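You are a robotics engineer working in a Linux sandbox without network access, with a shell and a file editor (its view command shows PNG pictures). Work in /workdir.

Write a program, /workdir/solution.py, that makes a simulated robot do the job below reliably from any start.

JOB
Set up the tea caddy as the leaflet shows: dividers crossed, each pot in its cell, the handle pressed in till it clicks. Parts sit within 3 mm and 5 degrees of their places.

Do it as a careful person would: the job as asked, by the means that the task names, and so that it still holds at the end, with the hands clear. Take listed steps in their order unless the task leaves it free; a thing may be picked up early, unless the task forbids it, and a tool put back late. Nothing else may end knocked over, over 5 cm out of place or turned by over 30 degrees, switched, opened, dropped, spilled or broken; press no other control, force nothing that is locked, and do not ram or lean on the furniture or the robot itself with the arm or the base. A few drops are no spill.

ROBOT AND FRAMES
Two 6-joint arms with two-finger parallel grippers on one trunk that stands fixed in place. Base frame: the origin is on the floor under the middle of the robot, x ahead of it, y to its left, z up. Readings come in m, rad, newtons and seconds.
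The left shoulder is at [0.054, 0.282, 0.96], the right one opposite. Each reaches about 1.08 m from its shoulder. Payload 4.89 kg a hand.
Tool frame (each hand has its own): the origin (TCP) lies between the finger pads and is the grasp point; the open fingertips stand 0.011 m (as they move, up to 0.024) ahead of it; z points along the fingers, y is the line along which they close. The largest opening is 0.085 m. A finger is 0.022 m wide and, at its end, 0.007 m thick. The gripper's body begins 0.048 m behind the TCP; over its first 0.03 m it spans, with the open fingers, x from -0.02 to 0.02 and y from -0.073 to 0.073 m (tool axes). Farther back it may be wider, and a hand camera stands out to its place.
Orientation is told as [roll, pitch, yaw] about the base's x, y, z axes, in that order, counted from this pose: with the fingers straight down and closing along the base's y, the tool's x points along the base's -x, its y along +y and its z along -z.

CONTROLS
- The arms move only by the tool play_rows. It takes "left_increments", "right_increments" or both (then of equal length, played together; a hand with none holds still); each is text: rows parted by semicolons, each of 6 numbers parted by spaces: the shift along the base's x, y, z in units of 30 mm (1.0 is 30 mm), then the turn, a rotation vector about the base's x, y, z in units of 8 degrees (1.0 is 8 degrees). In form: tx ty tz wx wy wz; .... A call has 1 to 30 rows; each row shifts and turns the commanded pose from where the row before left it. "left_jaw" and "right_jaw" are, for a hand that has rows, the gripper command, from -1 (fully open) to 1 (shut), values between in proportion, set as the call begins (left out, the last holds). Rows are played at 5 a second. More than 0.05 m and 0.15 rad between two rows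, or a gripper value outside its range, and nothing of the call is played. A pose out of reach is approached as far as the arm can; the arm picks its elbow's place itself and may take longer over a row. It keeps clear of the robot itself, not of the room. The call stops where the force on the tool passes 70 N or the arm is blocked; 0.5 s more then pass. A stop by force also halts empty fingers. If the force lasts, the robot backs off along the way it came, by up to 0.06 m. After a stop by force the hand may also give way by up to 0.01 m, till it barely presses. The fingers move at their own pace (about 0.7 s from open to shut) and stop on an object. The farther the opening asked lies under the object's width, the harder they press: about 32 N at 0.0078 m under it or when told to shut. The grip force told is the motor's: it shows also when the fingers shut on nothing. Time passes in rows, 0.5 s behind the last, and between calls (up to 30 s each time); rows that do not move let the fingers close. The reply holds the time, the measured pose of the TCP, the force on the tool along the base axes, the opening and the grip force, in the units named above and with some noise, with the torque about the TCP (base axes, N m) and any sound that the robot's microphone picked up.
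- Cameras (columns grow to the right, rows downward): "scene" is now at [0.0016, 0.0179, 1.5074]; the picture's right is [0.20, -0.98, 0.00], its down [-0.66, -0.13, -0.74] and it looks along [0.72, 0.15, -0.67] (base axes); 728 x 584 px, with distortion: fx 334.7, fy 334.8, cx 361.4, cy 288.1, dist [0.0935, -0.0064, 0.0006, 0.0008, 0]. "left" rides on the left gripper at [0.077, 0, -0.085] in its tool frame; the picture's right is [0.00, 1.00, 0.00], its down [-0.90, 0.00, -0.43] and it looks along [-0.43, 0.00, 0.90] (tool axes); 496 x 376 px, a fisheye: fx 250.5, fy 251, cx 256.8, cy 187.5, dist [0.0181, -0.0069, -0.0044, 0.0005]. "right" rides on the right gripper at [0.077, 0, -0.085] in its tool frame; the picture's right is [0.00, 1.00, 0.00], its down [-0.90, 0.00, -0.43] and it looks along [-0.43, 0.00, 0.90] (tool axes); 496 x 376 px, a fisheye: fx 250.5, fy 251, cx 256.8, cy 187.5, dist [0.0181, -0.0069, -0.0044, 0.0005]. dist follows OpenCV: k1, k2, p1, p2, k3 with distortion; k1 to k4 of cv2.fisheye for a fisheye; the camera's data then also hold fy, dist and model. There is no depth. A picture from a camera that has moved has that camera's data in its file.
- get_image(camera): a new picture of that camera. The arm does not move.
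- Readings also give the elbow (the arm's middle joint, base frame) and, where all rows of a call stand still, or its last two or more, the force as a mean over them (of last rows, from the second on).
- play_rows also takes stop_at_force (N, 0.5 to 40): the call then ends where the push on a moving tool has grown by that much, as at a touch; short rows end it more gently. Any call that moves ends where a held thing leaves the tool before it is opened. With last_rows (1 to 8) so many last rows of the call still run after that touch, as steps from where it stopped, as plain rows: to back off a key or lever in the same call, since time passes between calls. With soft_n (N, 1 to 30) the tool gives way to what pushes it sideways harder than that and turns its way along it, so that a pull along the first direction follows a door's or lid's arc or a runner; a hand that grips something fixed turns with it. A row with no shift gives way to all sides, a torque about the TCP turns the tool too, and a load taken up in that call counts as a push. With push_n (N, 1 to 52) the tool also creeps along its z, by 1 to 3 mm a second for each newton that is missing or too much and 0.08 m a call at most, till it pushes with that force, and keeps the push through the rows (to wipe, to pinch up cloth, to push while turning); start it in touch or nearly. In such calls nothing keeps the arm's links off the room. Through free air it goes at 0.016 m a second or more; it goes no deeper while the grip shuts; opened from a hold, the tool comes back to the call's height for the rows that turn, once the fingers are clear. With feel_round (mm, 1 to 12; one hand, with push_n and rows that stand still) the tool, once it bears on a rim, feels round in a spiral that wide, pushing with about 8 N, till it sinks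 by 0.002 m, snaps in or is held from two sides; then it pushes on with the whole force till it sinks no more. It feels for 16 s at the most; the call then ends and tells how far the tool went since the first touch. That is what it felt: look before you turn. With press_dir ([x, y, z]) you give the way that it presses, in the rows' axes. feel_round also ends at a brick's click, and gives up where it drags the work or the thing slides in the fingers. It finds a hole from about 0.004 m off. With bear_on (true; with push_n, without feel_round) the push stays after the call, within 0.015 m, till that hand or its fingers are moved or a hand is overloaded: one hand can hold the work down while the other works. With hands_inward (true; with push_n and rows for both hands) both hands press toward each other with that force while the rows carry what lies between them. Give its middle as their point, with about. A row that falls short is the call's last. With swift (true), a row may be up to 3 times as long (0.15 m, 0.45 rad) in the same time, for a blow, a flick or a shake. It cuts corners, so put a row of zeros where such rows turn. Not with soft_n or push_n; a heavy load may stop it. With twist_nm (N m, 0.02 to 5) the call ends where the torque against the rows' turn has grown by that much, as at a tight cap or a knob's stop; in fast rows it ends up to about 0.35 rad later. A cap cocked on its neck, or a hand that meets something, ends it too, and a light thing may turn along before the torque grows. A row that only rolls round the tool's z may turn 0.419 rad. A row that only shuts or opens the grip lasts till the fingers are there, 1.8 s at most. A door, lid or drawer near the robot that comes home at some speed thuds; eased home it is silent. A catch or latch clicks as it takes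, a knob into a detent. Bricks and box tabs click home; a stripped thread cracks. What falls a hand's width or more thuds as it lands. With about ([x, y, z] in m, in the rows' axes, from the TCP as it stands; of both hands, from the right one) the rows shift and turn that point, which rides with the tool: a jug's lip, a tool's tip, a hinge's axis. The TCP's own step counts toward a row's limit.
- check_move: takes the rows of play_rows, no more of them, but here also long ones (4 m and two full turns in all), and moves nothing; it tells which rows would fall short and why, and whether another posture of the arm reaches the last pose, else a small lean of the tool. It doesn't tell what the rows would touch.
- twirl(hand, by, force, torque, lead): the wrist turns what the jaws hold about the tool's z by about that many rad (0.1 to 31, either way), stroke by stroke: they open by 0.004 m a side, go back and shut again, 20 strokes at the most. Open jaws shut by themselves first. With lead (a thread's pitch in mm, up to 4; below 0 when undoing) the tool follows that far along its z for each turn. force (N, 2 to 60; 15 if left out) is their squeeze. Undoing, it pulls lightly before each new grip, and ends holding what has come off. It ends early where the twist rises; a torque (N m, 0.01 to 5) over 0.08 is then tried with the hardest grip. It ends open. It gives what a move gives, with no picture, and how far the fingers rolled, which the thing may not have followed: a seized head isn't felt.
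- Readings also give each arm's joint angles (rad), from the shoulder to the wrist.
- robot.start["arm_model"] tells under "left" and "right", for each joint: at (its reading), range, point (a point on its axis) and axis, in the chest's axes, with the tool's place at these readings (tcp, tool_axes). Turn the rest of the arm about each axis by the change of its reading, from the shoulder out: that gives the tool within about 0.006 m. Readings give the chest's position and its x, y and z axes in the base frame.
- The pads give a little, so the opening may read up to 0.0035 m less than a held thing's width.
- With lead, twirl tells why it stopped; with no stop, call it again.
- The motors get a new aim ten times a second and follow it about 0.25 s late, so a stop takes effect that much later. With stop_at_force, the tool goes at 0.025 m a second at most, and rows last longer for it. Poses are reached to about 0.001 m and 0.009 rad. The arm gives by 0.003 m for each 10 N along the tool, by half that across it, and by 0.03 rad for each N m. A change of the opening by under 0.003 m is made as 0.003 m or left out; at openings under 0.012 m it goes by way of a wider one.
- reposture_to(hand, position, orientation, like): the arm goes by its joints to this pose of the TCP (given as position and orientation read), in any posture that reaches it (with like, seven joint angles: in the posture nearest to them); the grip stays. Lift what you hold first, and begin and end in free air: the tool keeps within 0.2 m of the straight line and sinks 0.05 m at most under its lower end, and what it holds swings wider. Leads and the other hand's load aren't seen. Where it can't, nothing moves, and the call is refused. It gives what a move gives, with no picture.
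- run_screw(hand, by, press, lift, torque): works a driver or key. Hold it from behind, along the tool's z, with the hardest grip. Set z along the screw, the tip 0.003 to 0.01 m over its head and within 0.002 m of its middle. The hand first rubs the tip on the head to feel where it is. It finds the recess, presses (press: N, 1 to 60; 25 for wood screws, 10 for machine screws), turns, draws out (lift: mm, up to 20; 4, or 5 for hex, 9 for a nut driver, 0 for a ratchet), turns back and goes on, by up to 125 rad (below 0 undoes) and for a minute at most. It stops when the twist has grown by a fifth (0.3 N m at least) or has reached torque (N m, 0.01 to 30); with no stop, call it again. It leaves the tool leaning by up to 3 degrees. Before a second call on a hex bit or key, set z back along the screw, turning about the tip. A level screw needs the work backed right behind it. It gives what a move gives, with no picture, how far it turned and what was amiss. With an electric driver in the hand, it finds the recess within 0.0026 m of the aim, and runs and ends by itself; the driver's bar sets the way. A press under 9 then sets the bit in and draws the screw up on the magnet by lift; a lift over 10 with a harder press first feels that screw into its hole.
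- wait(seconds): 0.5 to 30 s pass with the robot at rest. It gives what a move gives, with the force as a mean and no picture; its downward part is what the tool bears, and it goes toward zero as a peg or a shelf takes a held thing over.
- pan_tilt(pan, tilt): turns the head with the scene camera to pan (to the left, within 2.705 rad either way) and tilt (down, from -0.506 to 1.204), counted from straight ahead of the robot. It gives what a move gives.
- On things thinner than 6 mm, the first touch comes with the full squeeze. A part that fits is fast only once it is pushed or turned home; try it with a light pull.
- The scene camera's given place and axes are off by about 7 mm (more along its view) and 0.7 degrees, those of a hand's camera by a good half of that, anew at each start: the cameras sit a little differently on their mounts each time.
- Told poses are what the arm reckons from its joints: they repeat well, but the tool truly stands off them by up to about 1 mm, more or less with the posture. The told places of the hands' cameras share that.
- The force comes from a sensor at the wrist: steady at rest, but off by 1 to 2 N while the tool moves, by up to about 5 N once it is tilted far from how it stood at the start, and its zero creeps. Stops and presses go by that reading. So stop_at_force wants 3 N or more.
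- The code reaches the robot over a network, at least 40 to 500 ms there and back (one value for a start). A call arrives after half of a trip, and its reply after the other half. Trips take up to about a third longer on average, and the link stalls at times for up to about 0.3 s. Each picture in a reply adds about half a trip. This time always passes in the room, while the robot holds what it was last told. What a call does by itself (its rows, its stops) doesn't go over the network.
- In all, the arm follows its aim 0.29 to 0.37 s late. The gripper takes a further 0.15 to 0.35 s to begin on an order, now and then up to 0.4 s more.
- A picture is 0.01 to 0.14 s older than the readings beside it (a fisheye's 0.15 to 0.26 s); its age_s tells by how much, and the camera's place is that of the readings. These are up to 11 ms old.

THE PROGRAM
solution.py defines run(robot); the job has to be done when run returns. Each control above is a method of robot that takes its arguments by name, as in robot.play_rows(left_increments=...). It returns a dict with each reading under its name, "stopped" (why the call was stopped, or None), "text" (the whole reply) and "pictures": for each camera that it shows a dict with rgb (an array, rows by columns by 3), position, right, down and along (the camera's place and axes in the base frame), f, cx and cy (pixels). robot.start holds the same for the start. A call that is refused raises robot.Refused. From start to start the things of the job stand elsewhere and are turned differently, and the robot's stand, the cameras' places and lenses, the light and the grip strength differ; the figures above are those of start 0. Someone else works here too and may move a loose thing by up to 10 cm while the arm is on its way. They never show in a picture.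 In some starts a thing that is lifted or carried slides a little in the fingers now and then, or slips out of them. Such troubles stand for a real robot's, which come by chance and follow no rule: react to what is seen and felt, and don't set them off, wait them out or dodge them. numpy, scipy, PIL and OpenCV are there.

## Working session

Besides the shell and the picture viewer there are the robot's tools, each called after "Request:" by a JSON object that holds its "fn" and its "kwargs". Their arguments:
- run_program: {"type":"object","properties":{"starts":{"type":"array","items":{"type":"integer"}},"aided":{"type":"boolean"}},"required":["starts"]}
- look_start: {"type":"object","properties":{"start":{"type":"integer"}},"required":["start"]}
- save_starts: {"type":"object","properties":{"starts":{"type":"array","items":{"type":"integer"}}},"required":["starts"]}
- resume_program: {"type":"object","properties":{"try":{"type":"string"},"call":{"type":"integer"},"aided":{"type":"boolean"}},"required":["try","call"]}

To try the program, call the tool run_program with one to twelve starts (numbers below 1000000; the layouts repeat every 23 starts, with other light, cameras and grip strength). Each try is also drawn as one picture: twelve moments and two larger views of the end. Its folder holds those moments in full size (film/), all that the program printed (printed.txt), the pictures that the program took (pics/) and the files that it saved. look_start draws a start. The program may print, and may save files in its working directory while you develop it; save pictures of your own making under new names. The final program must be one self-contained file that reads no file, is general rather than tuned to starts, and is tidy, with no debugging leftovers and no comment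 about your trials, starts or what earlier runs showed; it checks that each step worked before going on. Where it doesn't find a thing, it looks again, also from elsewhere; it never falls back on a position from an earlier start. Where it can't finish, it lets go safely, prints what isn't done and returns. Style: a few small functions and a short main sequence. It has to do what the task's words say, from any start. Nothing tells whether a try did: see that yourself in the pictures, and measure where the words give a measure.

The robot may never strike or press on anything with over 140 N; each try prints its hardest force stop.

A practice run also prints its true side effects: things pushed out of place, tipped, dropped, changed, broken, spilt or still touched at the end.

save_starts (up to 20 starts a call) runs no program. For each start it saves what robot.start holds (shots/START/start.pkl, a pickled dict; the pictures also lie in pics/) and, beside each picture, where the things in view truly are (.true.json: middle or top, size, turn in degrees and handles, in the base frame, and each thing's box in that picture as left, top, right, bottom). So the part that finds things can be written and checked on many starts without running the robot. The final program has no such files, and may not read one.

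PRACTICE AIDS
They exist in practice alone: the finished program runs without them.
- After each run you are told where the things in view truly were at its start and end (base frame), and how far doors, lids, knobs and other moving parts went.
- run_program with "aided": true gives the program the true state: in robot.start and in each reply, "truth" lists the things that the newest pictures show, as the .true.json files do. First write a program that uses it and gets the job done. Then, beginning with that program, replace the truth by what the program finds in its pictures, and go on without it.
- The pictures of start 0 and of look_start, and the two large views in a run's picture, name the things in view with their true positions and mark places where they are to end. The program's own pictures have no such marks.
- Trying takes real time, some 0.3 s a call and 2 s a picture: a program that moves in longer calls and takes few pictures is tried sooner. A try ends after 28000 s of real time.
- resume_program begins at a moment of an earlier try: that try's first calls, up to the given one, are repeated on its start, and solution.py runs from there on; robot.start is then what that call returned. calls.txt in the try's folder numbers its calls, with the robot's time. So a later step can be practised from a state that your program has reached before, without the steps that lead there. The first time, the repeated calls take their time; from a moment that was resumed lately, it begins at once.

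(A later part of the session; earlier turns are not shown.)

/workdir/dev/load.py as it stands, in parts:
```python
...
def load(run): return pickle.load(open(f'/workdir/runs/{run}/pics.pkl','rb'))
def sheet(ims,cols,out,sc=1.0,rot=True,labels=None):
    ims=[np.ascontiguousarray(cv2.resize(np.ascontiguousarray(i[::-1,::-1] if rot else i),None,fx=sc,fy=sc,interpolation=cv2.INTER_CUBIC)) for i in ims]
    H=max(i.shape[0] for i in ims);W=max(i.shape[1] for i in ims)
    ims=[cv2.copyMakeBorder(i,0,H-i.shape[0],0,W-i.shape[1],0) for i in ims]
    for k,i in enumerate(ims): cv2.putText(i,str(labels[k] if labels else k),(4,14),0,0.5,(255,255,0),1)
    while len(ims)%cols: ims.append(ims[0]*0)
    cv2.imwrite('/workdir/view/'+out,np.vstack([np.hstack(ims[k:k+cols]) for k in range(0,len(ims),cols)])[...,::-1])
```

```bash
cd /workdir; cat src/a_geometry.py; cat src/b_vision.py
```

```text
"""Sets up the tea caddy as its leaflet shows: dividers, pots, handle.

Every thing is a small solid model whose outline is fitted to the edges in the hand
cameras' pictures. Poses are 4 x 4 matrices; lengths are in m unless they carry MM.
"""
import functools
import itertools

import cv2
import numpy as np
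from numpy.linalg import inv, norm
from scipy import ndimage
from scipy.spatial.transform import Rotation

MM = 0.001
DEG = np.pi / 180
TABLE_HEIGHT = 0.74
DOWN = np.diag([-1.0, 1.0, -1.0, 1.0])


class Stuck(Exception):
    """A step that could not be done."""


# ---------------------------------------------------------------- poses and shapes

def frame(x=0.0, y=0.0, z=0.0, roll=0.0, pitch=0.0, yaw=0.0):
    pose = np.eye(4)
    pose[:3, :3] = Rotation.from_euler("xyz", [roll, pitch, yaw]).as_matrix()
    pose[:3, 3] = x, y, z
    return pose


def apply(pose, points):
    return np.asarray(points) @ pose[:3, :3].T + pose[:3, 3]


def raised(pose, by):
    return frame(z=by) @ pose


def heading(pose):
    return np.arctan2(pose[1, 0], pose[0, 0])


def turn_between(a, b):
    return Rotation.from_matrix(b[:3, :3] @ a[:3, :3].T).as_rotvec()


def wrap(angle):
    return (angle + np.pi) % (2 * np.pi) - np.pi


def unit(vectors):
    return vectors / (norm(vectors, axis=-1, keepdims=True) + 1e-12)


def grid(radius, step):
    """Level offsets that cover a square."""
    ticks = np.arange(-round(radius / step), round(radius / step) + 1) * step
    return np.array([(x, y, 0.0) for x in ticks for y in ticks])


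def box(x0, x1, y0, y1, z0, z1, mirror=""):
    """A box given in mm, with its mirror images in x and y if asked."""
    boxes = [np.array([[x0, y0, z0], [x1, y1, z1]]) * MM]
    for axis in mirror:
        flip = np.where(np.arange(3) == "xy".index(axis), -1, 1)
        boxes += [np.sort(b * flip, axis=0) for b in boxes]
    return boxes


class Blocks:
    """A shape made of boxes. It looks the same after each of its `turns` about z."""

    def __init__(self, boxes, turns=(0.0, np.pi), step=2.5 * MM):
        self.boxes, self.turns = np.array(boxes), turns
        low, high = self.boxes[:, 0], self.boxes[:, 1]
        self.core = np.vstack([low + share * (high - low) for share in (0.2, 0.4, 0.6, 0.8)])
        points, tangents = [], []
        for (start, end), axis in itertools.product(self.boxes, range(3)):
            along, a, b = np.roll(np.eye(3), -axis, axis=0)
            size = end - start
            count = max(1, int(size[axis] / step))
            line = start + np.outer((np.arange(count) + 0.5) / count, along * size)
            edges = np.vstack([line + (i * a + j * b) * size for i in (0, 1) for j in (0, 1)])
            filled = sum(self.distance(edges + 0.2 * MM * (i * a + j * b)) < 0
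                         for i in (-1, 1) for j in (-1, 1))
            points.append(edges[filled % 2 == 1])
            tangents.append(np.tile(along, (len(points[-1]), 1)))
        self.points, self.tangents = np.vstack(points), np.vstack(tangents)

    def distance(self, points):
        beyond = np.maximum(self.boxes[:, 0] - points[:, None], points[:, None] - self.boxes[:, 1])
        return (norm(np.maximum(beyond, 0), axis=2) + np.minimum(beyond.max(2), 0)).min(1)

    def hides(self, eye, points):
        rays = (points - eye + 1e-9)[:, None]
        a, b = (self.boxes[:, 0] + 1e-5 - eye) / rays, (self.boxes[:, 1] - 1e-5 - eye) / rays
        enter, leave = np.minimum(a, b).max(2), np.maximum(a, b).min(2)
        return ((enter < leave) & (leave > 0) & (enter < 1 - MM / norm(rays, axis=2))).any(1)

    def outline(self, eye):
        seen = ~self.hides(eye, self.points)
        return self.points[seen], self.tangents[seen]


class Pot:
    """A round body with a narrower cap."""
    DRUMS = np.array([[24.7, 2, 48], [18.7, 58, 73.6]]) * MM
    SOLIDS = np.array([[24.3, 2, 47.6], [21.0, 47, 52], [18.3, 52, 73.2]]) * MM
    turns = np.arange(24) * 15 * DEG

    def __init__(self):
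        around = np.arange(60) * 6 * DEG
        ring = np.column_stack([np.cos(around), np.sin(around), np.zeros(60)])
        self.points = np.vstack([ring * r + [0, 0, z] for r, *ends in self.DRUMS for z in ends])
        self.tangents = np.tile(np.cross([0, 0, 1], ring), (4, 1))
        self.core = np.vstack([ring[::10] * r * MM + [0, 0, z * MM]
                               for r, z in ((6, 72), (14, 72), (14, 62), (21, 50))])

    def distance(self, points):
        radial, z = norm(points[:, :2], axis=1)[:, None], points[:, 2:]
        radius, low, high = self.SOLIDS.T
        return np.maximum(radial - radius, np.maximum(low - z, z - high)).min(1) - 0.7 * MM

    def hides(self, eye, points):
        rays = points - eye + 1e-9
        radius, low, high = self.SOLIDS.T
        flat = (rays[:, :2] ** 2).sum(1)[:, None]
        nearest = -(rays[:, :2] @ eye[:2])[:, None] / flat
        half = np.sqrt(np.maximum(nearest ** 2 - (eye[:2] @ eye[:2] - radius ** 2) / flat, 0))
        a, b = (low - eye[2]) / rays[:, 2:], (high - eye[2]) / rays[:, 2:]
        enter = np.maximum(nearest - half, np.minimum(a, b))
        leave = np.minimum(nearest + half, np.maximum(a, b))
        return ((enter < leave) & (leave > 0) & (enter < 1)).any(1)

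    def outline(self, eye):
        points, tangents = [self.points], [self.tangents]
        for (radius, low, high), side in itertools.product(self.DRUMS, (-1, 1)):
            at = np.arctan2(eye[1], eye[0]) + side * np.arccos(min(1, radius / norm(eye[:2])))
            points.append([(radius * np.cos(at), radius * np.sin(at), z)
                           for z in np.arange(low + 2 * MM, high, 2.5 * MM)])
            tangents.append(np.tile([0.0, 0.0, 1.0], (len(points[-1]), 1)))
        points, tangents = np.vstack(points), np.vstack(tangents)
        seen = ~self.hides(eye, points)
        return points[seen], tangents[seen]


def fingertip(opening):
    """How far the fingertips stand ahead of the TCP at this opening."""
    return np.sqrt(0.0575 ** 2 - (opening / 2 - 0.0057) ** 2) - 0.0332


@functools.lru_cache(maxsize=None)
def gripper(opening_mm):
    """Fingers, linkages, palm and camera in the tool frame."""
    half, tip = opening_mm / 2, fingertip(opening_mm * MM) / MM
    swing = 0.8 * (1 - opening_mm / 85)
    knuckle = (30.6 + 31.7 * np.cos(swing - 0.12), -83.1 + 31.7 * np.sin(swing - 0.12))
    boxes = (box(-11, 11, half, half + 7, tip - 38, tip, "y")
             + box(-8, 8, half + 7, half + 13, tip - 45, tip - 6, "y")
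             + box(-10, 10, half + 7, half + 25, tip - 56, tip - 38, "y")
             + box(-18, 18, -32, 32, -80, -49) + box(-36, 36, -38, 38, -290, -78)
             + box(-54, -30, -20, 20, -100, -60) + box(68, 102, -15, 15, -115, -84))
    for depth, start, end in ((14, (half + 25.5, tip - 51), knuckle),
                              (19.5, (half + 7.5, tip - 44.5), (13.2, -77))):
        for y, z in np.linspace(start, end, 6):
            boxes += box(-depth, depth, y - 6, y + 6, z - 6, z + 6, "y")
    return Blocks(boxes, step=10 * MM)


def pads(opening):
    half, tip = opening / 2 / MM, fingertip(opening) / MM
    return Blocks(box(-11, 11, half, half + 7, tip - 37.5, tip - 2, "y"), step=MM)


# ---------------------------------------------------------------- the kit and the leaflet
# Each shape has x along its length and z up from its foot.

CADDY = Blocks(box(-94, 94, -64.5, 64.5, 0, 10.3) + box(-94, 94, 60.5, 64.5, 10.3, 52, "y")
               + box(90, 94, -60.5, 60.5, 10.3, 52, "x") + box(32.8, 90, 56.5, 60.5, 10.3, 52, "xy")
               + box(-26.2, 26.2, 56.5, 60.5, 10.3, 52, "y") + box(86, 90, 3.3, 56.5, 10.3, 52, "xy")
               + box(102, 104.2, -13.5, 13.5, 14, 46, "x") + box(94, 102, 11.2, 13.5, 14, 46, "xy"))
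SHORT = Blocks(box(-59.5, 59.5, -2.5, 2.5, 0, 21) + box(3.3, 59.5, -2.5, 2.5, 21, 42, "x"), step=1.2 * MM)
LONG = Blocks(box(-89, 89, -2.5, 2.5, 21, 42) + box(-26.2, 26.2, -2.5, 2.5, 0, 21)
              + box(32.8, 89, -2.5, 2.5, 0, 21, "x"), step=1.2 * MM)
HANDLE = Blocks(box(95, 101, -10, 10, 0, 112, "x") + box(-95, 95, -8.85, 8.85, 98.7, 109.6), step=2 * MM)
RACK = Blocks(box(-108, 108, -70, 70, 0, 8)
              + [b + [0, y * MM, 0] for y, length, gap in ((-59, 40, 3.7), (-24, 40, 3.7), (11, 50, 3.7), (51, 106, 11.2))
                 for b in box(-length, length, gap, gap + 4.5, 8, 19.5, "y")], turns=(0.0,))
POT = Pot()

# Colours against the table's: log of red / green, of blue / green and of brightness; then their spreads.
COLOURS = {
    "oak": ((0.16, -0.42, -0.5), (0.1, 0.2, 0.7)),
    "beech": ((0.3, -0.35, -0.7), (0.12, 0.2, 0.7)),
    "walnut": ((0.28, -0.2, -1.5), (0.17, 0.22, 0.7)),
    "red": ((0.95, -0.05, -0.85), (0.35, 0.25, 0.7)),
    "white": ((-0.04, 0.1, -0.05), (0.08, 0.12, 0.5)),
    "green": ((-0.7, -0.45, -0.8), (0.25, 0.2, 0.7)),
    "yellow": ((0.17, -1.25, -0.4), (0.12, 0.5, 0.7)),
    "black": ((-0.04, 0.12, -1.45), (0.12, 0.17, 0.55)),
    "blue": ((-0.52, 0.62, -0.65), (0.25, 0.25, 0.7)),
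}


class Thing:
    """A shape with its pose, its place in the caddy (`home`) and its slot in the rack."""

    def __init__(self, name, shape, colour, home=None, slot=None, pose=None):
        self.name, self.shape, self.colour = name, shape, colour
        self.home, self.slot, self.pose = home, slot, pose

    def hides(self, eye, points):
        into = inv(self.pose)
        return self.shape.hides(apply(into, eye), apply(into, points))

    def distance(self, points):
        return self.shape.distance(apply(inv(self.pose), points))


def leaflet():
    """The parts in the leaflet's order. The caddy's lettered front faces its -y."""
    def home(x, y, z=10, yaw=0.0):
        return frame(x * MM, y * MM, z * MM, yaw=yaw)

    def slot(y):
        return frame(0, y * MM, 8 * MM)

    return [
        Thing("first short divider", SHORT, "walnut", home(-29.5, 0, yaw=90 * DEG), slot(-59)),
        Thing("second short divider", SHORT, "walnut", home(29.5, 0, yaw=90 * DEG), slot(-24)),
        Thing("long divider", LONG, "walnut", home(0, 0), slot(11)),
        Thing("cardamom pot", POT, "green", home(59, 29.5)),
        Thing("sugar pot", POT, "white", home(0, 29.5)),
        Thing("tea pot", POT, "red", home(-59, 29.5)),
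        Thing("milk powder pot", POT, "blue", home(59, -29.5)),
        Thing("coffee pot", POT, "black", home(0, -29.5)),
        Thing("ginger pot", POT, "yellow", home(-59, -29.5)),
        Thing("handle", HANDLE, "walnut", home(0, 0, 16), slot(51)),
    ]


# ---------------------------------------------------------------- pictures

class View:
    """A picture with its camera. `arm` is the arm that carries the camera, if any."""

    def __init__(self, picture, arm=None):
        self.picture, self.arm = picture, arm
        self.rgb = picture["rgb"].astype(np.float32)
        self.told = np.eye(4)
        axes = np.column_stack([picture[key] for key in ("right", "down", "along")])
        self.told[:3, :3], self.told[:3, 3] = Rotation.from_matrix(axes).as_matrix(), picture["position"]
        self.opening = arm.opening if arm else None
        self.free = self.unblocked()

    @property
    def camera(self):
        return self.told @ self.arm.correction if self.arm else self.told

    @property
    def eye(self):
        return self.camera[:3, 3]

    @property
    def tool(self):
        return self.told @ inv(self.arm.mount)

    def lens(self, points):
        """Pixels of points that are given in the camera's frame."""
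        x, y, z = np.moveaxis(points, -1, 0)
        k = self.picture["dist"]
        if self.picture["model"] == "fisheye":
            radius = np.hypot(x, y) + 1e-9
            angle = np.minimum(np.arctan2(radius, z), 1.6)
            gain = angle * np.polyval([k[3], k[2], k[1], k[0], 1], angle ** 2) / radius
            u, v = x * gain, y * gain
        else:
            x, y = (np.clip(a / np.maximum(z, MM), -2, 2) for a in (x, y))
            r2 = x * x + y * y
            gain = np.polyval([k[4], k[1], k[0], 1], r2)
            u = x * gain + 2 * k[2] * x * y + k[3] * (r2 + 2 * x * x)
            v = y * gain + 2 * k[3] * x * y + k[2] * (r2 + 2 * y * y)
        return np.stack([u * self.picture["f"] + self.picture["cx"],
                         v * self.picture["fy"] + self.picture["cy"]], -1)

    def pixels(self, points):
        return self.lens(apply(inv(self.camera), points))

    def unblocked(self):
        """The pixels that show neither the picture's border nor the camera's own gripper."""
        free = np.zeros(self.rgb.shape[:2], np.uint8)
        free[2:-2, 2:-2] = 1
        if self.arm:
            rows, columns = np.indices(free.shape)
            free[np.hypot(columns - self.picture["cx"], rows - self.picture["cy"]) > 1.04 * self.picture["f"]] = 0
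            for low, high in gripper(round(self.opening / MM)).boxes:
                if high[0] < 0.06:
                    corners = np.array(list(itertools.product(*np.linspace(low, high, 3).T)))
                    hull = cv2.convexHull(self.pixels(apply(self.tool, corners)).astype(np.int32))
                    cv2.fillConvexPoly(free, hull, 0)
        return cv2.erode(free, np.ones((5, 5), np.uint8)) > 0

    def sample(self, image, pixels, *layer):
        columns = np.clip(np.rint(pixels[..., 0]).astype(int), 0, image.shape[1] - 1)
        rows = np.clip(np.rint(pixels[..., 1]).astype(int), 0, image.shape[0] - 1)
        return image[(rows, columns) + layer]

    def shows(self, points, others=()):
        """Which of these points are in plain view."""
        seen = self.sample(self.free, self.pixels(points))
        for other in others:
            seen[seen] = ~other.hides(self.eye, points[seen])
        return seen

    def tones(self):
        """Each pixel's colour against that of the table, in the terms of COLOURS."""
        logs = np.log(cv2.GaussianBlur(self.rgb, (0, 0), 1.0) + 4)
        tones = np.dstack([logs[..., 0] - logs[..., 1], logs[..., 2] - logs[..., 1], np.log(np.exp(logs).mean(2))])
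        some = tones[self.free & (self.rgb.max(2) < 250)][::5]
        table = np.array([0.09, -0.22])
        for radius in (0.16, 0.1):
            pale = some[norm(some[:, :2] - table, axis=1) < radius]
            level = np.percentile(pale[:, 2], 80) if len(pale) > 100 else some[:, 2].max()
            if len(pale) > 100:
                table = np.median(pale[pale[:, 2] > level - 0.15, :2], axis=0)
        return tones - [*table, level]

    def likeness(self, colour):
        middle, spread = COLOURS[colour]
        return np.exp(-0.5 * (((self.tones - middle) / spread) ** 2).sum(2) ** 1.5 / 4)

    def contrasts(self):
        """Each pixel's relative contrast across eight directions."""
        smooth = cv2.GaussianBlur(self.rgb, (0, 0), 1.0)
        level = norm(smooth, axis=2) + 40
        down, right = np.gradient(smooth, axis=(0, 1))
        return np.dstack([norm(np.cos(a) * right + np.sin(a) * down, axis=2) / level
                          for a in np.arange(8, dtype=np.float32) * np.float32(np.pi / 8)])

    def edges(self):
        """From 0 to 1: how clearly an edge crosses each of the eight directions."""
        aligned = self.contrasts / (self.contrasts.max(2, keepdims=True) + 1e-6)
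        return np.minimum(self.contrasts / 0.04, 1) * aligned ** 6

    def normals(self, points, tangents):
        """Pixels of outline points, the outline's normals there, and the normals' direction numbers."""
        pixels = self.pixels(points)
        normals = unit(self.pixels(points + tangents * MM) - pixels)[:, ::-1] * [1, -1]
        return pixels, normals, np.rint(np.arctan2(normals[:, 1], normals[:, 0]) * 8 / np.pi).astype(int) % 8

    def nearest_edges(self, pixels, normals, reach):
        """Offset (px) and weight of the best edge within reach along each normal."""
        steps = np.arange(-reach - 1.5, reach + 1.6, 0.5)
        profile = 0
        for aside in (-1.5, 0, 1.5):
            at = (pixels + aside * normals[:, ::-1] * [1, -1])[:, None] + steps[:, None] * normals[:, None]
            profile += cv2.remap(self.rgb, at.astype(np.float32), None, cv2.INTER_CUBIC) / 3
        slope = norm(profile[:, 3:] - profile[:, :-3], axis=2)
        contrast = (slope / (norm(profile[:, 3:] + profile[:, :-3], axis=2) / 2 + 40))[:, 1:-1]
        offsets = steps[1:-4] + 0.75
        before, here, after = slope[:, :-2], slope[:, 1:-1], slope[:, 2:]
        peaks = np.where((here >= before) & (here > after) & (contrast > 0.03), np.minimum(contrast, 0.2), 0)
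        best = np.arange(len(pixels)), (peaks * np.exp(-(offsets / reach) ** 2)).argmax(1)
        fine = 0.25 * (before - after) / np.minimum(before - 2 * here + after, -1e-6)
        return (offsets + fine.clip(-0.5, 0.5))[best], peaks[best] / 0.2


def visible_outline(view, shape, pose, others):
    """The shape's outline points in plain view: in the shape's frame, then as in View.normals."""
    points, tangents = shape.outline(apply(inv(pose), view.eye))
    placed, tangents = apply(pose, points), tangents @ pose[:3, :3].T
    seen = norm(np.cross(unit(placed - view.eye), tangents), axis=1) > 0.2
    if others is not None:
        seen &= view.shows(placed, others)
    return (points[seen], *view.normals(placed[seen], tangents[seen]))


def fit(views, shape, start, slack, others=(), reaches=(6, 3, 1.5, 1.5), axes=np.eye(4), mount_slack=None):
    """The pose near `start` that lays the shape's outline on the edges in the views.

    `slack` is how far it may be off, as shifts and turns about `axes`. With `mount_slack`
    the camera's place on its gripper is corrected too.
    """
    pivot = axes.copy()
    pivot[:3, 3] = apply(start, shape.core.mean(0))
    stiffness = 1 / np.r_[slack, mount_slack or [1e-9] * 6] ** 2
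    arm, state, pose = views[0].arm, np.zeros(12), start
    correction = arm.correction if arm else None
    for reach in reaches:
        matches = []
        for view in views:
            points, pixels, normals, _ = visible_outline(view, shape, pose, others)
            if len(points):
                offsets, weights = view.nearest_edges(pixels, normals, reach)
                matches.append((view, points, pixels + offsets[:, None] * normals, normals, weights))
        for _ in range(4):
            hessian, gradient = np.diag(stiffness), stiffness * state
            for view, points, targets, normals, weights in matches:
                seen = apply(inv(view.camera) @ pose, points)
                pixels = view.lens(seen)
                misses = ((pixels - targets) * normals).sum(1)
                pull = np.column_stack([((view.lens(seen + d) - pixels) * normals).sum(1) / 1e-5
                                        for d in np.eye(3) * 1e-5])
                turned = pull @ (inv(view.camera) @ pivot)[:3, :3]
                levers = apply(inv(pivot) @ pose, points) - state[:3]
                jacobian = np.hstack([turned, np.cross(levers, turned), -pull, -np.cross(seen, pull)])
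                trust = 2 * weights / (1 + (misses / (0.3 * reach)) ** 2)
                hessian = hessian + jacobian.T @ (jacobian * trust[:, None])
                gradient = gradient + jacobian.T @ (misses * trust)
            state -= np.linalg.solve(hessian, gradient)
            pose = pivot @ frame(*state[:6]) @ inv(pivot) @ start
            if mount_slack:
                arm.correction = correction @ frame(*state[6:])
    return pose


def agreement(view, thing, pose, others=()):
    """From 0 to 1: how well the view bears out that the thing is at this pose."""
    points, pixels, normals, directions = visible_outline(view, thing.shape, pose, others)
    core = apply(pose, thing.shape.core)
    core = core[view.shows(core, others)]
    whole = len(thing.shape.outline(apply(inv(pose), view.eye))[0])
    if len(points) < max(30, 0.2 * whole) or len(core) < 2:
        return 0.0
    offsets, weights = view.nearest_edges(pixels, normals, 2.5)
    met = (weights > 0) * np.exp(-(offsets / 1.2) ** 2) * np.minimum(2 * view.sample(view.edges, pixels, directions), 1)
    colour = view.sample(view.likeness(thing.colour), view.pixels(core)).mean()
    return met.sum() / (len(met) + 10) * min(1.0, colour / 0.6)


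RESTING = (0.01, 0.01, 0.5 * MM, 0.003, 0.003, 0.1)


def candidates(view, thing, centre, radius, stances, count=6):
    """The likeliest rough poses of a thing that stands in one of `stances` around `centre`."""
    likeness = view.likeness(thing.colour) * view.free
    spread = int(np.clip(0.003 * view.picture["f"] / norm(view.eye - centre), 1, 6))
    edges = cv2.dilate(view.edges, np.ones((2 * spread + 1,) * 2, np.uint8))
    edges[~view.free] = 0.4
    shifts, found = grid(0.02, 0.005), []
    for tile in grid(radius, 0.045):
        if norm(tile) > radius + 0.03:
            continue
        for stance in stances:
            pose = frame(*(centre + tile)) @ stance
            core = apply(pose, thing.shape.core[::1 + len(thing.shape.core) // 32])
            if view.sample(likeness, view.pixels(core + shifts[::4, None])).mean(1).max() < 0.3:
                continue
            colour = view.sample(likeness, view.pixels(core + shifts[:, None])).mean(1)
            points, _, _, directions = visible_outline(view, thing.shape, pose, None)
            some = slice(None, None, 1 + len(points) // 120)
            shape = view.sample(edges, view.pixels(apply(pose, points[some]) + shifts[:, None]), directions[some])
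            scores = shape.mean(1) * np.minimum(colour / 0.7, 1)
            found.append((scores.max(), frame(*shifts[scores.argmax()]) @ pose))
    return [pose for _, pose in sorted(found, key=lambda pair: -pair[0])[:count]]


def upright(shape):
    """Stances that cover every way a standing shape can be turned."""
    return [frame(yaw=yaw) for yaw in np.arange(0, 2 * np.pi / len(shape.turns), 6 * DEG if shape is not POT else 1)]


def search(view, thing, centre, radius, stances=None, others=()):
    """The agreement and pose of the best match for a thing in one view."""
    best = (0.0, None)
    for guess in candidates(view, thing, centre, radius, stances or upright(thing.shape)):
        pose = fit([view], thing.shape, guess, RESTING, others)
        best = max(best, (agreement(view, thing, pose, others), pose), key=lambda pair: pair[0])
    return best
```

```bash
cd /workdir; cat dev/core.py dev/load.py dev/t1.py; cat dev/lib1.py; ls -la . dev runs view | head -120
```

```text
import glob
for _f in sorted(glob.glob('/workdir/src/[a-y]_*.py')): exec(compile(open(_f).read(),_f,'exec'))
class FakeArm:
    def __init__(s,read,h,pic,correction=None):
        s.opening=read[h+'_width']; s.correction=np.eye(4) if correction is None else correction
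        T=frame(*read[h+'_position'],*read[h+'_orientation'])@DOWN
        s.mount=inv(T)@View(pic).told
def overlay(view,things,sc=3,gain=1.3):
    im=cv2.resize(np.clip(view.rgb*gain,0,255).astype(np.uint8),None,fx=sc,fy=sc,interpolation=cv2.INTER_CUBIC)
    m=cv2.resize(view.free.astype(np.uint8),None,fx=sc,fy=sc,interpolation=cv2.INTER_NEAREST)
    cv2.drawContours(im,cv2.findContours(m,cv2.RETR_LIST,cv2.CHAIN_APPROX_NONE)[0],-1,(255,0,255),1)
    for t in things:
        if t.pose is None: continue
        for q in visible_outline(view,t.shape,t.pose,[o for o in things if o is not t and o.pose is not None])[1]:
            x,y=np.round((q+0.5)*sc-0.5).astype(int); im[max(y,0):y+1+(sc>2),max(x,0):x+1+(sc>2)]=(0,255,255)
    return im
import pickle,cv2,numpy as np
def load(run): return pickle.load(open(f'/workdir/runs/{run}/pics.pkl','rb'))
def sheet(ims,cols,out,sc=1.0,rot=True,labels=None):
    ims=[np.ascontiguousarray(cv2.resize(np.ascontiguousarray(i[::-1,::-1] if rot else i),None,fx=sc,fy=sc,interpolation=cv2.INTER_CUBIC)) for i in ims]
    H=max(i.shape[0] for i in ims);W=max(i.shape[1] for i in ims)
    ims=[cv2.copyMakeBorder(i,0,H-i.shape[0],0,W-i.shape[1],0) for i in ims]
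    for k,i in enumerate(ims): cv2.putText(i,str(labels[k] if labels else k),(4,14),0,0.5,(255,255,0),1)
    while len(ims)%cols: ims.append(ims[0]*0)
    cv2.imwrite('/workdir/view/'+out,np.vstack([np.hstack(ims[k:k+cols]) for k in range(0,len(ims),cols)])[...,::-1])
from core import *
from load import *
import json,time,sys
parts=leaflet()
LOADED=Blocks([apply(p.slot,b) for p in parts if p.slot is not None for b in p.shape.boxes],turns=(0.,))
core=LOADED.core
LOADED=Blocks(list(LOADED.boxes)+list(RACK.boxes[:1]),turns=(0.,),step=4*MM); LOADED.core=core
things=[Thing('tea caddy',CADDY,'oak'),Thing('caddy handle',LOADED,'walnut')]+[p for p in parts if p.shape is POT]
for s in map(int,sys.argv[1:]):
    d=pickle.load(open(f'../shots/{s}/start.pkl','rb')); tr={}
    for c in('scene','left','right'):
        for t in json.load(open(f'../shots/{s}/pics/000_{c}.true.json'))['things']: tr[t['name']]=t
    for c in('scene','left','right'):
        v=View(d['pictures'][c],None if c=='scene' else FakeArm(d,c,d['pictures'][c])); o=[]; t0=time.time()
        for t in things:
            sc,pose=search(v,t,np.array([*tr['tea caddy']['centre'][:2],.74])+[0.01,0.013,0],0.45)
            e=-1 if pose is None else norm(apply(pose,[0,0.051 if t.shape is LOADED else 0,0])[:2]-tr[t.name]['centre'][:2])*1e3
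            o.append('%s %.2f%s'%(t.colour[:3],sc,'/%-3d'%e if e<30 and e>=0 else ' XXX'))
        print('%2d %-5s'%(s,c),' '.join(o),'%.0fs'%(time.time()-t0),flush=True)
class C:
    """tracks the commanded pose"""
    def __init__(s,robot):
        s.r=robot; s.last=robot.start; s.cmd={h:s.pose(h) for h in('left','right')}; s.pics=[]
    def pose(s,h):
        return np.array(s.last[h+'_position']),Rot.from_euler('xyz',s.last[h+'_orientation']).as_matrix()@DOWN
    def err(s,h):
        p,R=s.pose(h); p0,R0=s.cmd[h]
        return 'err mm %s mrad %s'%(np.round((p-p0)*1e3,1),np.round(Rot.from_matrix(R@R0.T).as_rotvec()*1e3,1))
    def go(s,h,p=None,R=None,jaw=None,step=0.04,rest=2,**kw):
        p0,R0=s.cmd[h]
        if R is None:R=R0
        if p is None:p=p0
        d=np.asarray(p)-p0; w=Rot.from_matrix(R@R0.T).as_rotvec()
        n=int(max(1,np.ceil(np.linalg.norm(d)/step),np.ceil(np.linalg.norm(w)/0.13)))
        rows=[' '.join('%.5f'%v for v in np.r_[d/n/0.03,np.degrees(w)/n/8])]*n+['0 0 0 0 0 0']*rest
        while rows:
            a={h+'_increments':';'.join(rows[:30])}
            if jaw is not None:a[h+'_jaw']=jaw
            s.last=s.r.play_rows(**a,**kw); rows=rows[30:]
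        s.cmd[h]=(np.asarray(p,float),R)
        L=s.last
        print('t%.1f'%L['time_s'],h,np.round(p,4),s.err(h),'F',L[h+'_ft_force'],'w',L[h+'_width'],L[h+'_grasp_force'],L['stopped'],[ (k,v) for k,v in L.items() if not k.startswith(('left_','right_','chest','head','left joints','right joints')) and k not in('text','time_s','stopped','truth','pictures')])
        return s.last
    def cam_at(s,h,c,R,**kw):
        return s.go(h,np.asarray(c)-R@[0.077,0,-0.085],R,**kw)
    def snap(s,h,tag=''):
        r=s.r.get_image(camera=h); s.pics.append(dict(tag=tag,hand=h,pic=r['pictures'][h],read={k:v for k,v in s.last.items() if k not in('text','pictures')},truth=r.get('truth')))
.:
total 44
drwxr-xr-x  9 agent agent 4096 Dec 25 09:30 .
drwxr-xr-x 22 root  root  4096 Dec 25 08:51 ..
drwxr-xr-x  2 agent agent 4096 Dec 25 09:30 dev
drwxr-xr-x  2 agent agent 4096 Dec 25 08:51 pics
drwxr-xr-x  5 agent agent 4096 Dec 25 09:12 runs
drwxr-xr-x 25 agent agent 4096 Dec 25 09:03 shots
-rw-r--r--  1 agent agent 5583 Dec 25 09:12 solution.py
drwxr-xr-x  2 agent agent 4096 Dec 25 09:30 src
drwxr-xr-x  3 agent agent 4096 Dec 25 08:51 start0
drwxr-xr-x  2 agent agent 4096 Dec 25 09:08 view

dev:
total 80
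drwxr-xr-x 2 agent agent 4096 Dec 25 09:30 .
drwxr-xr-x 9 agent agent 4096 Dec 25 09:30 ..
-rw-r--r-- 1 agent agent  678 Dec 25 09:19 caddy.par
-rw-r--r-- 1 agent agent 1699 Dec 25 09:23 col.py
-rw-r--r-- 1 agent agent 1017 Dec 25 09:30 core.py
-rw-r--r-- 1 agent agent 3173 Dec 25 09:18 dimfit.py
-rw-r--r-- 1 agent agent  490 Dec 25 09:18 f1.py
-rw-r--r-- 1 agent agent 1251 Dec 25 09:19 f2.py
-rw-r--r-- 1 agent agent 2712 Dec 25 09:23 f3.py
-rw-r--r-- 1 agent agent  866 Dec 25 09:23 f4.py
-rw-r--r-- 1 agent agent 2147 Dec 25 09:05 lib0.py
-rw-r--r-- 1 agent agent 1717 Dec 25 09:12 lib1.py
-rw-r--r-- 1 agent agent  726 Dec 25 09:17 load.py
-rw-r--r-- 1 agent agent  650 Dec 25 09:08 mont.py
-rw-r--r-- 1 agent agent 1083 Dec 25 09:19 rack.par
-rw-r--r-- 1 agent agent  553 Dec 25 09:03 summ.py
-rw-r--r-- 1 agent agent  846 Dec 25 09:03 summ2.py
-rw-r--r-- 1 agent agent 1211 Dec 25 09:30 t1.py
-rw-r--r-- 1 agent agent 4157 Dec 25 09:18 vis0.py

runs:
total 20
drwxr-xr-x 5 agent agent 4096 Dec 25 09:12 .
drwxr-xr-x 9 agent agent 4096 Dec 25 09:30 ..
drwxr-xr-x 3 agent agent 4096 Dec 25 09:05 003_start3
drwxr-xr-x 4 agent agent 4096 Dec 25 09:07 004_start3
drwxr-xr-x 4 agent agent 4096 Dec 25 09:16 005_start3

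view:
total 15328
drwxr-xr-x 2 agent agent    4096 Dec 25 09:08 .
drwxr-xr-x 9 agent agent    4096 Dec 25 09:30 ..
-rw-r--r-- 1 agent agent 2931938 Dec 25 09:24 a.png
-rw-r--r-- 1 agent agent 1409232 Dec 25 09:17 b.png
-rw-r--r-- 1 agent agent 1929074 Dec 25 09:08 c.png
-rw-r--r-- 1 agent agent 2360000 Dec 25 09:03 m0.png
-rw-r--r-- 1 agent agent 2465227 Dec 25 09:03 m12.png
-rw-r--r-- 1 agent agent 2041212 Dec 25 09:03 m18.png
-rw-r--r-- 1 agent agent 2535432 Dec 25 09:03 m6.png
```

```bash
kill -- -$(cat /tmp/bash_jobs.1000/34a10f2f780d/pid); cd /workdir/dev; cat > v1.py <<'E'
from load import *
P=load('005_start3')
sheet([P[i]['pic']['rgb'] for i in (0,2,4,6,8,10,20,24,33)],3,'a.png',1.0)
for i in (0,2,4,6,8,10,20,24,33): print(i,P[i]['tag'],P[i]['hand'],P[i]['read'][P[i]['hand']+'_position'],P[i]['read'][P[i]['hand']+'_orientation'])
print(P[0]['read'].keys()); print({k:v for k,v in P[0]['pic'].items() if k!='rgb'})
E
python v1.py; cat ../shots/3/pics/000_scene.true.json | head -c 2500; python - <<'E'
import json
for s in range(23):
    tr={}
    for c in('scene','left','right'):
        for t in json.load(open(f'/workdir/shots/{s}/pics/000_{c}.true.json'))['things']: tr[t['name']]=t
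    print(s,{k:v for k,v in tr['tea caddy'].items() if k in('centre','turn','turn_deg','yaw','yaw_deg')})
E
```

```text
0 caddy left [0.8207, 0.0962, 0.9499] [-0.001, 0.0, -0.001]
2 caddy left [0.8208, 0.0962, 0.8605] [0.0, 0.0, 0.787]
4 caddy left [0.8208, 0.0963, 0.86] [0.002, 0.0, 2.358]
6 caddy left [0.8209, 0.0963, 0.9001] [-0.002, 0.0, 0.002]
8 caddy left [0.8211, 0.0963, 0.8998] [-0.002, -0.002, -1.573]
10 caddy left [0.821, 0.0959, 0.8804] [0.002, -0.347, 0.002]
20 rack left [0.7851, 0.3246, 0.9299] [0.0, -0.103, 0.002]
24 rack left [0.7854, 0.325, 0.9095] [-0.004, -0.103, 1.569]
33 grip right [0.5998, -0.12, 1.0492] [-0.003, -1.051, 1.571]
dict_keys(['stopped', 'time_s', 'left_position', 'left_orientation', 'left_ft_force', 'left_mean force', 'left_wrist_torque', 'left_width', 'left_grasp_force', 'left_joint angles', 'left_elbow', 'right_position', 'right_orientation', 'right_ft_force', 'right_mean force', 'right_wrist_torque', 'right_width', 'right_grasp_force', 'right_joint angles', 'right_elbow', "left joints allow a turn about the tool's z of", 'chest position', 'chest axes', 'head pan, tilt'])
{'position': array([0.7439, 0.0966, 1.034 ]), 'right': array([-7.0e-04,  1.0e+00, -2.1e-03]), 'down': array([0.9024, 0.0015, 0.4309]), 'along': array([ 0.4309, -0.0016, -0.9024]), 'f': 250.5, 'cx': 256.8, 'cy': 187.5, 'fy': 251.0, 'dist': array([ 0.0181, -0.0069, -0.0044,  0.0005]), 'model': 'fisheye', 'age_s': 0.183}
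{"time_s": 0.0, "things": [{"name": "tea caddy", "centre": [0.821, 0.096, 0.766], "size": [0.209, 0.129, 0.052], "yaw": -87.0, "tilt": 0, "foot_top_z": [0.74, 0.792], "box": [326, 284, 385, 319]}, {"name": "short divider", "centre": [0.791, 0.3, 0.769], "size": [0.119, 0.005, 0.042], "yaw": -1.0, "tilt": 0, "foot_top_z": [0.748, 0.79], "box": [293, 289, 304, 319]}, {"name": "short divider", "centre": [0.79, 0.265, 0.769], "size": [0.119, 0.005, 0.042], "yaw": -1.0, "tilt": 0, "foot_top_z": [0.748, 0.79], "box": [303, 289, 313, 320]}, {"name": "long divider", "centre": [0.791, 0.335, 0.769], "size": [0.178, 0.005, 0.042], "yaw": -1.0, "tilt": 0, "foot_top_z": [0.748, 0.79], "box": [280, 284, 297, 325]}, {"name": "tea pot", "centre": [0.701, 0.058, 0.777], "size": [0.05, 0.05, 0.074], "yaw": -10.0, "tilt": 0, "foot_top_z": [0.74, 0.814], "box": [356, 312, 371, 336]}, {"name": "sugar pot", "centre": [0.692, -0.028, 0.777], "size": [0.05, 0.05, 0.074], "yaw": -78.0, "tilt": 0, "foot_top_z": [0.74, 0.814], "box": [382, 315, 397, 339]}, {"name": "cardamom pot", "centre": [0.868, -0.105, 0.777], "size": [0.05, 0.05, 0.074], "yaw": -112.0, "tilt": 0, "foot_top_z": [0.74, 0.814], "box": [403, 282, 418, 302]}, {"name": "ginger pot", "centre": [0.779, -0.095, 0.777], "size": [0.05, 0.05, 0.074], "yaw": 91.0, "tilt": 0, "foot_top_z": [0.74, 0.814], "box": [401, 298, 416, 321]}, {"name": "coffee pot", "centre": [0.969, 0.043, 0.777], "size": [0.05, 0.05, 0.074], "yaw": 173.0, "tilt": 0, "foot_top_z": [0.74, 0.814], "box": [366, 264, 378, 284]}, {"name": "milk powder pot", "centre": [0.953, -0.114, 0.777], "size": [0.05, 0.05, 0.074], "yaw": -76.0, "tilt": 0, "foot_top_z": [0.74, 0.814], "box": [405, 268, 419, 287]}, {"name": "caddy handle", "centre": [0.792, 0.375, 0.804], "size": [0.202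, 0.02, 0.112], "yaw": -1.0, "tilt": 0, "foot_top_z": [0.748, 0.86], "box": [260, 266, 289, 327]}, {"name": "divider rack", "centre": [0.791, 0.324, 0.75], "size": [0.14, 0.216, 0.02], "yaw": -91.0, "tilt": 0, "foot_top_z": [0.74, 0.76], "box": [265, 286, 318, 333]}]}0 {'centre': [0.783, 0.134, 0.766], 'yaw': -5.0}
1 {'centre': [0.829, 0.141, 0.766], 'yaw': 9.0}
2 {'centre': [0.761, 0.149, 0.766], 'yaw': -90.0}
3 {'centre': [0.821, 0.096, 0.766], 'yaw': -87.0}
4 {'centre': [0.844, 0.147, 0.766], 'yaw': 24.0}
5 {'centre': [0.743, 0.092, 0.766], 'yaw': -3.0}
6 {'centre': [0.765, 0.096, 0.766], 'yaw': 10.0}
7 {'centre': [0.83, 0.137, 0.766], 'yaw': -173.0}
8 {'centre': [0.82, 0.146, 0.766], 'yaw': 119.0}
9 {'centre': [0.859, 0.16, 0.766], 'yaw': -90.0}
10 {'centre': [0.714, 0.093, 0.766], 'yaw': -1.0}
11 {'centre': [0.774, 0.169, 0.766], 'yaw': -176.0}
12 {'centre': [0.829, 0.086, 0.766], 'yaw': -96.0}
13 {'centre': [0.523, 0.58, 0.766], 'yaw': -45.0}
14 {'centre': [0.724, 0.129, 0.766], 'yaw': 137.0}
15 {'centre': [0.786, 0.085, 0.766], 'yaw': -5.0}
16 {'centre': [0.828, 0.098, 0.766], 'yaw': -11.0}
17 {'centre': [0.82, 0.096, 0.766], 'yaw': -95.0}
18 {'centre': [0.864, 0.23, 0.766], 'yaw': 85.0}
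19 {'centre': [0.755, 0.094, 0.766], 'yaw': -88.0}
20 {'centre': [0.83, 0.09, 0.766], 'yaw': -90.0}
21 {'centre': [0.731, 0.186, 0.766], 'yaw': 10.0}
22 {'centre': [0.922, 0.139, 0.766], 'yaw': -91.0}
```

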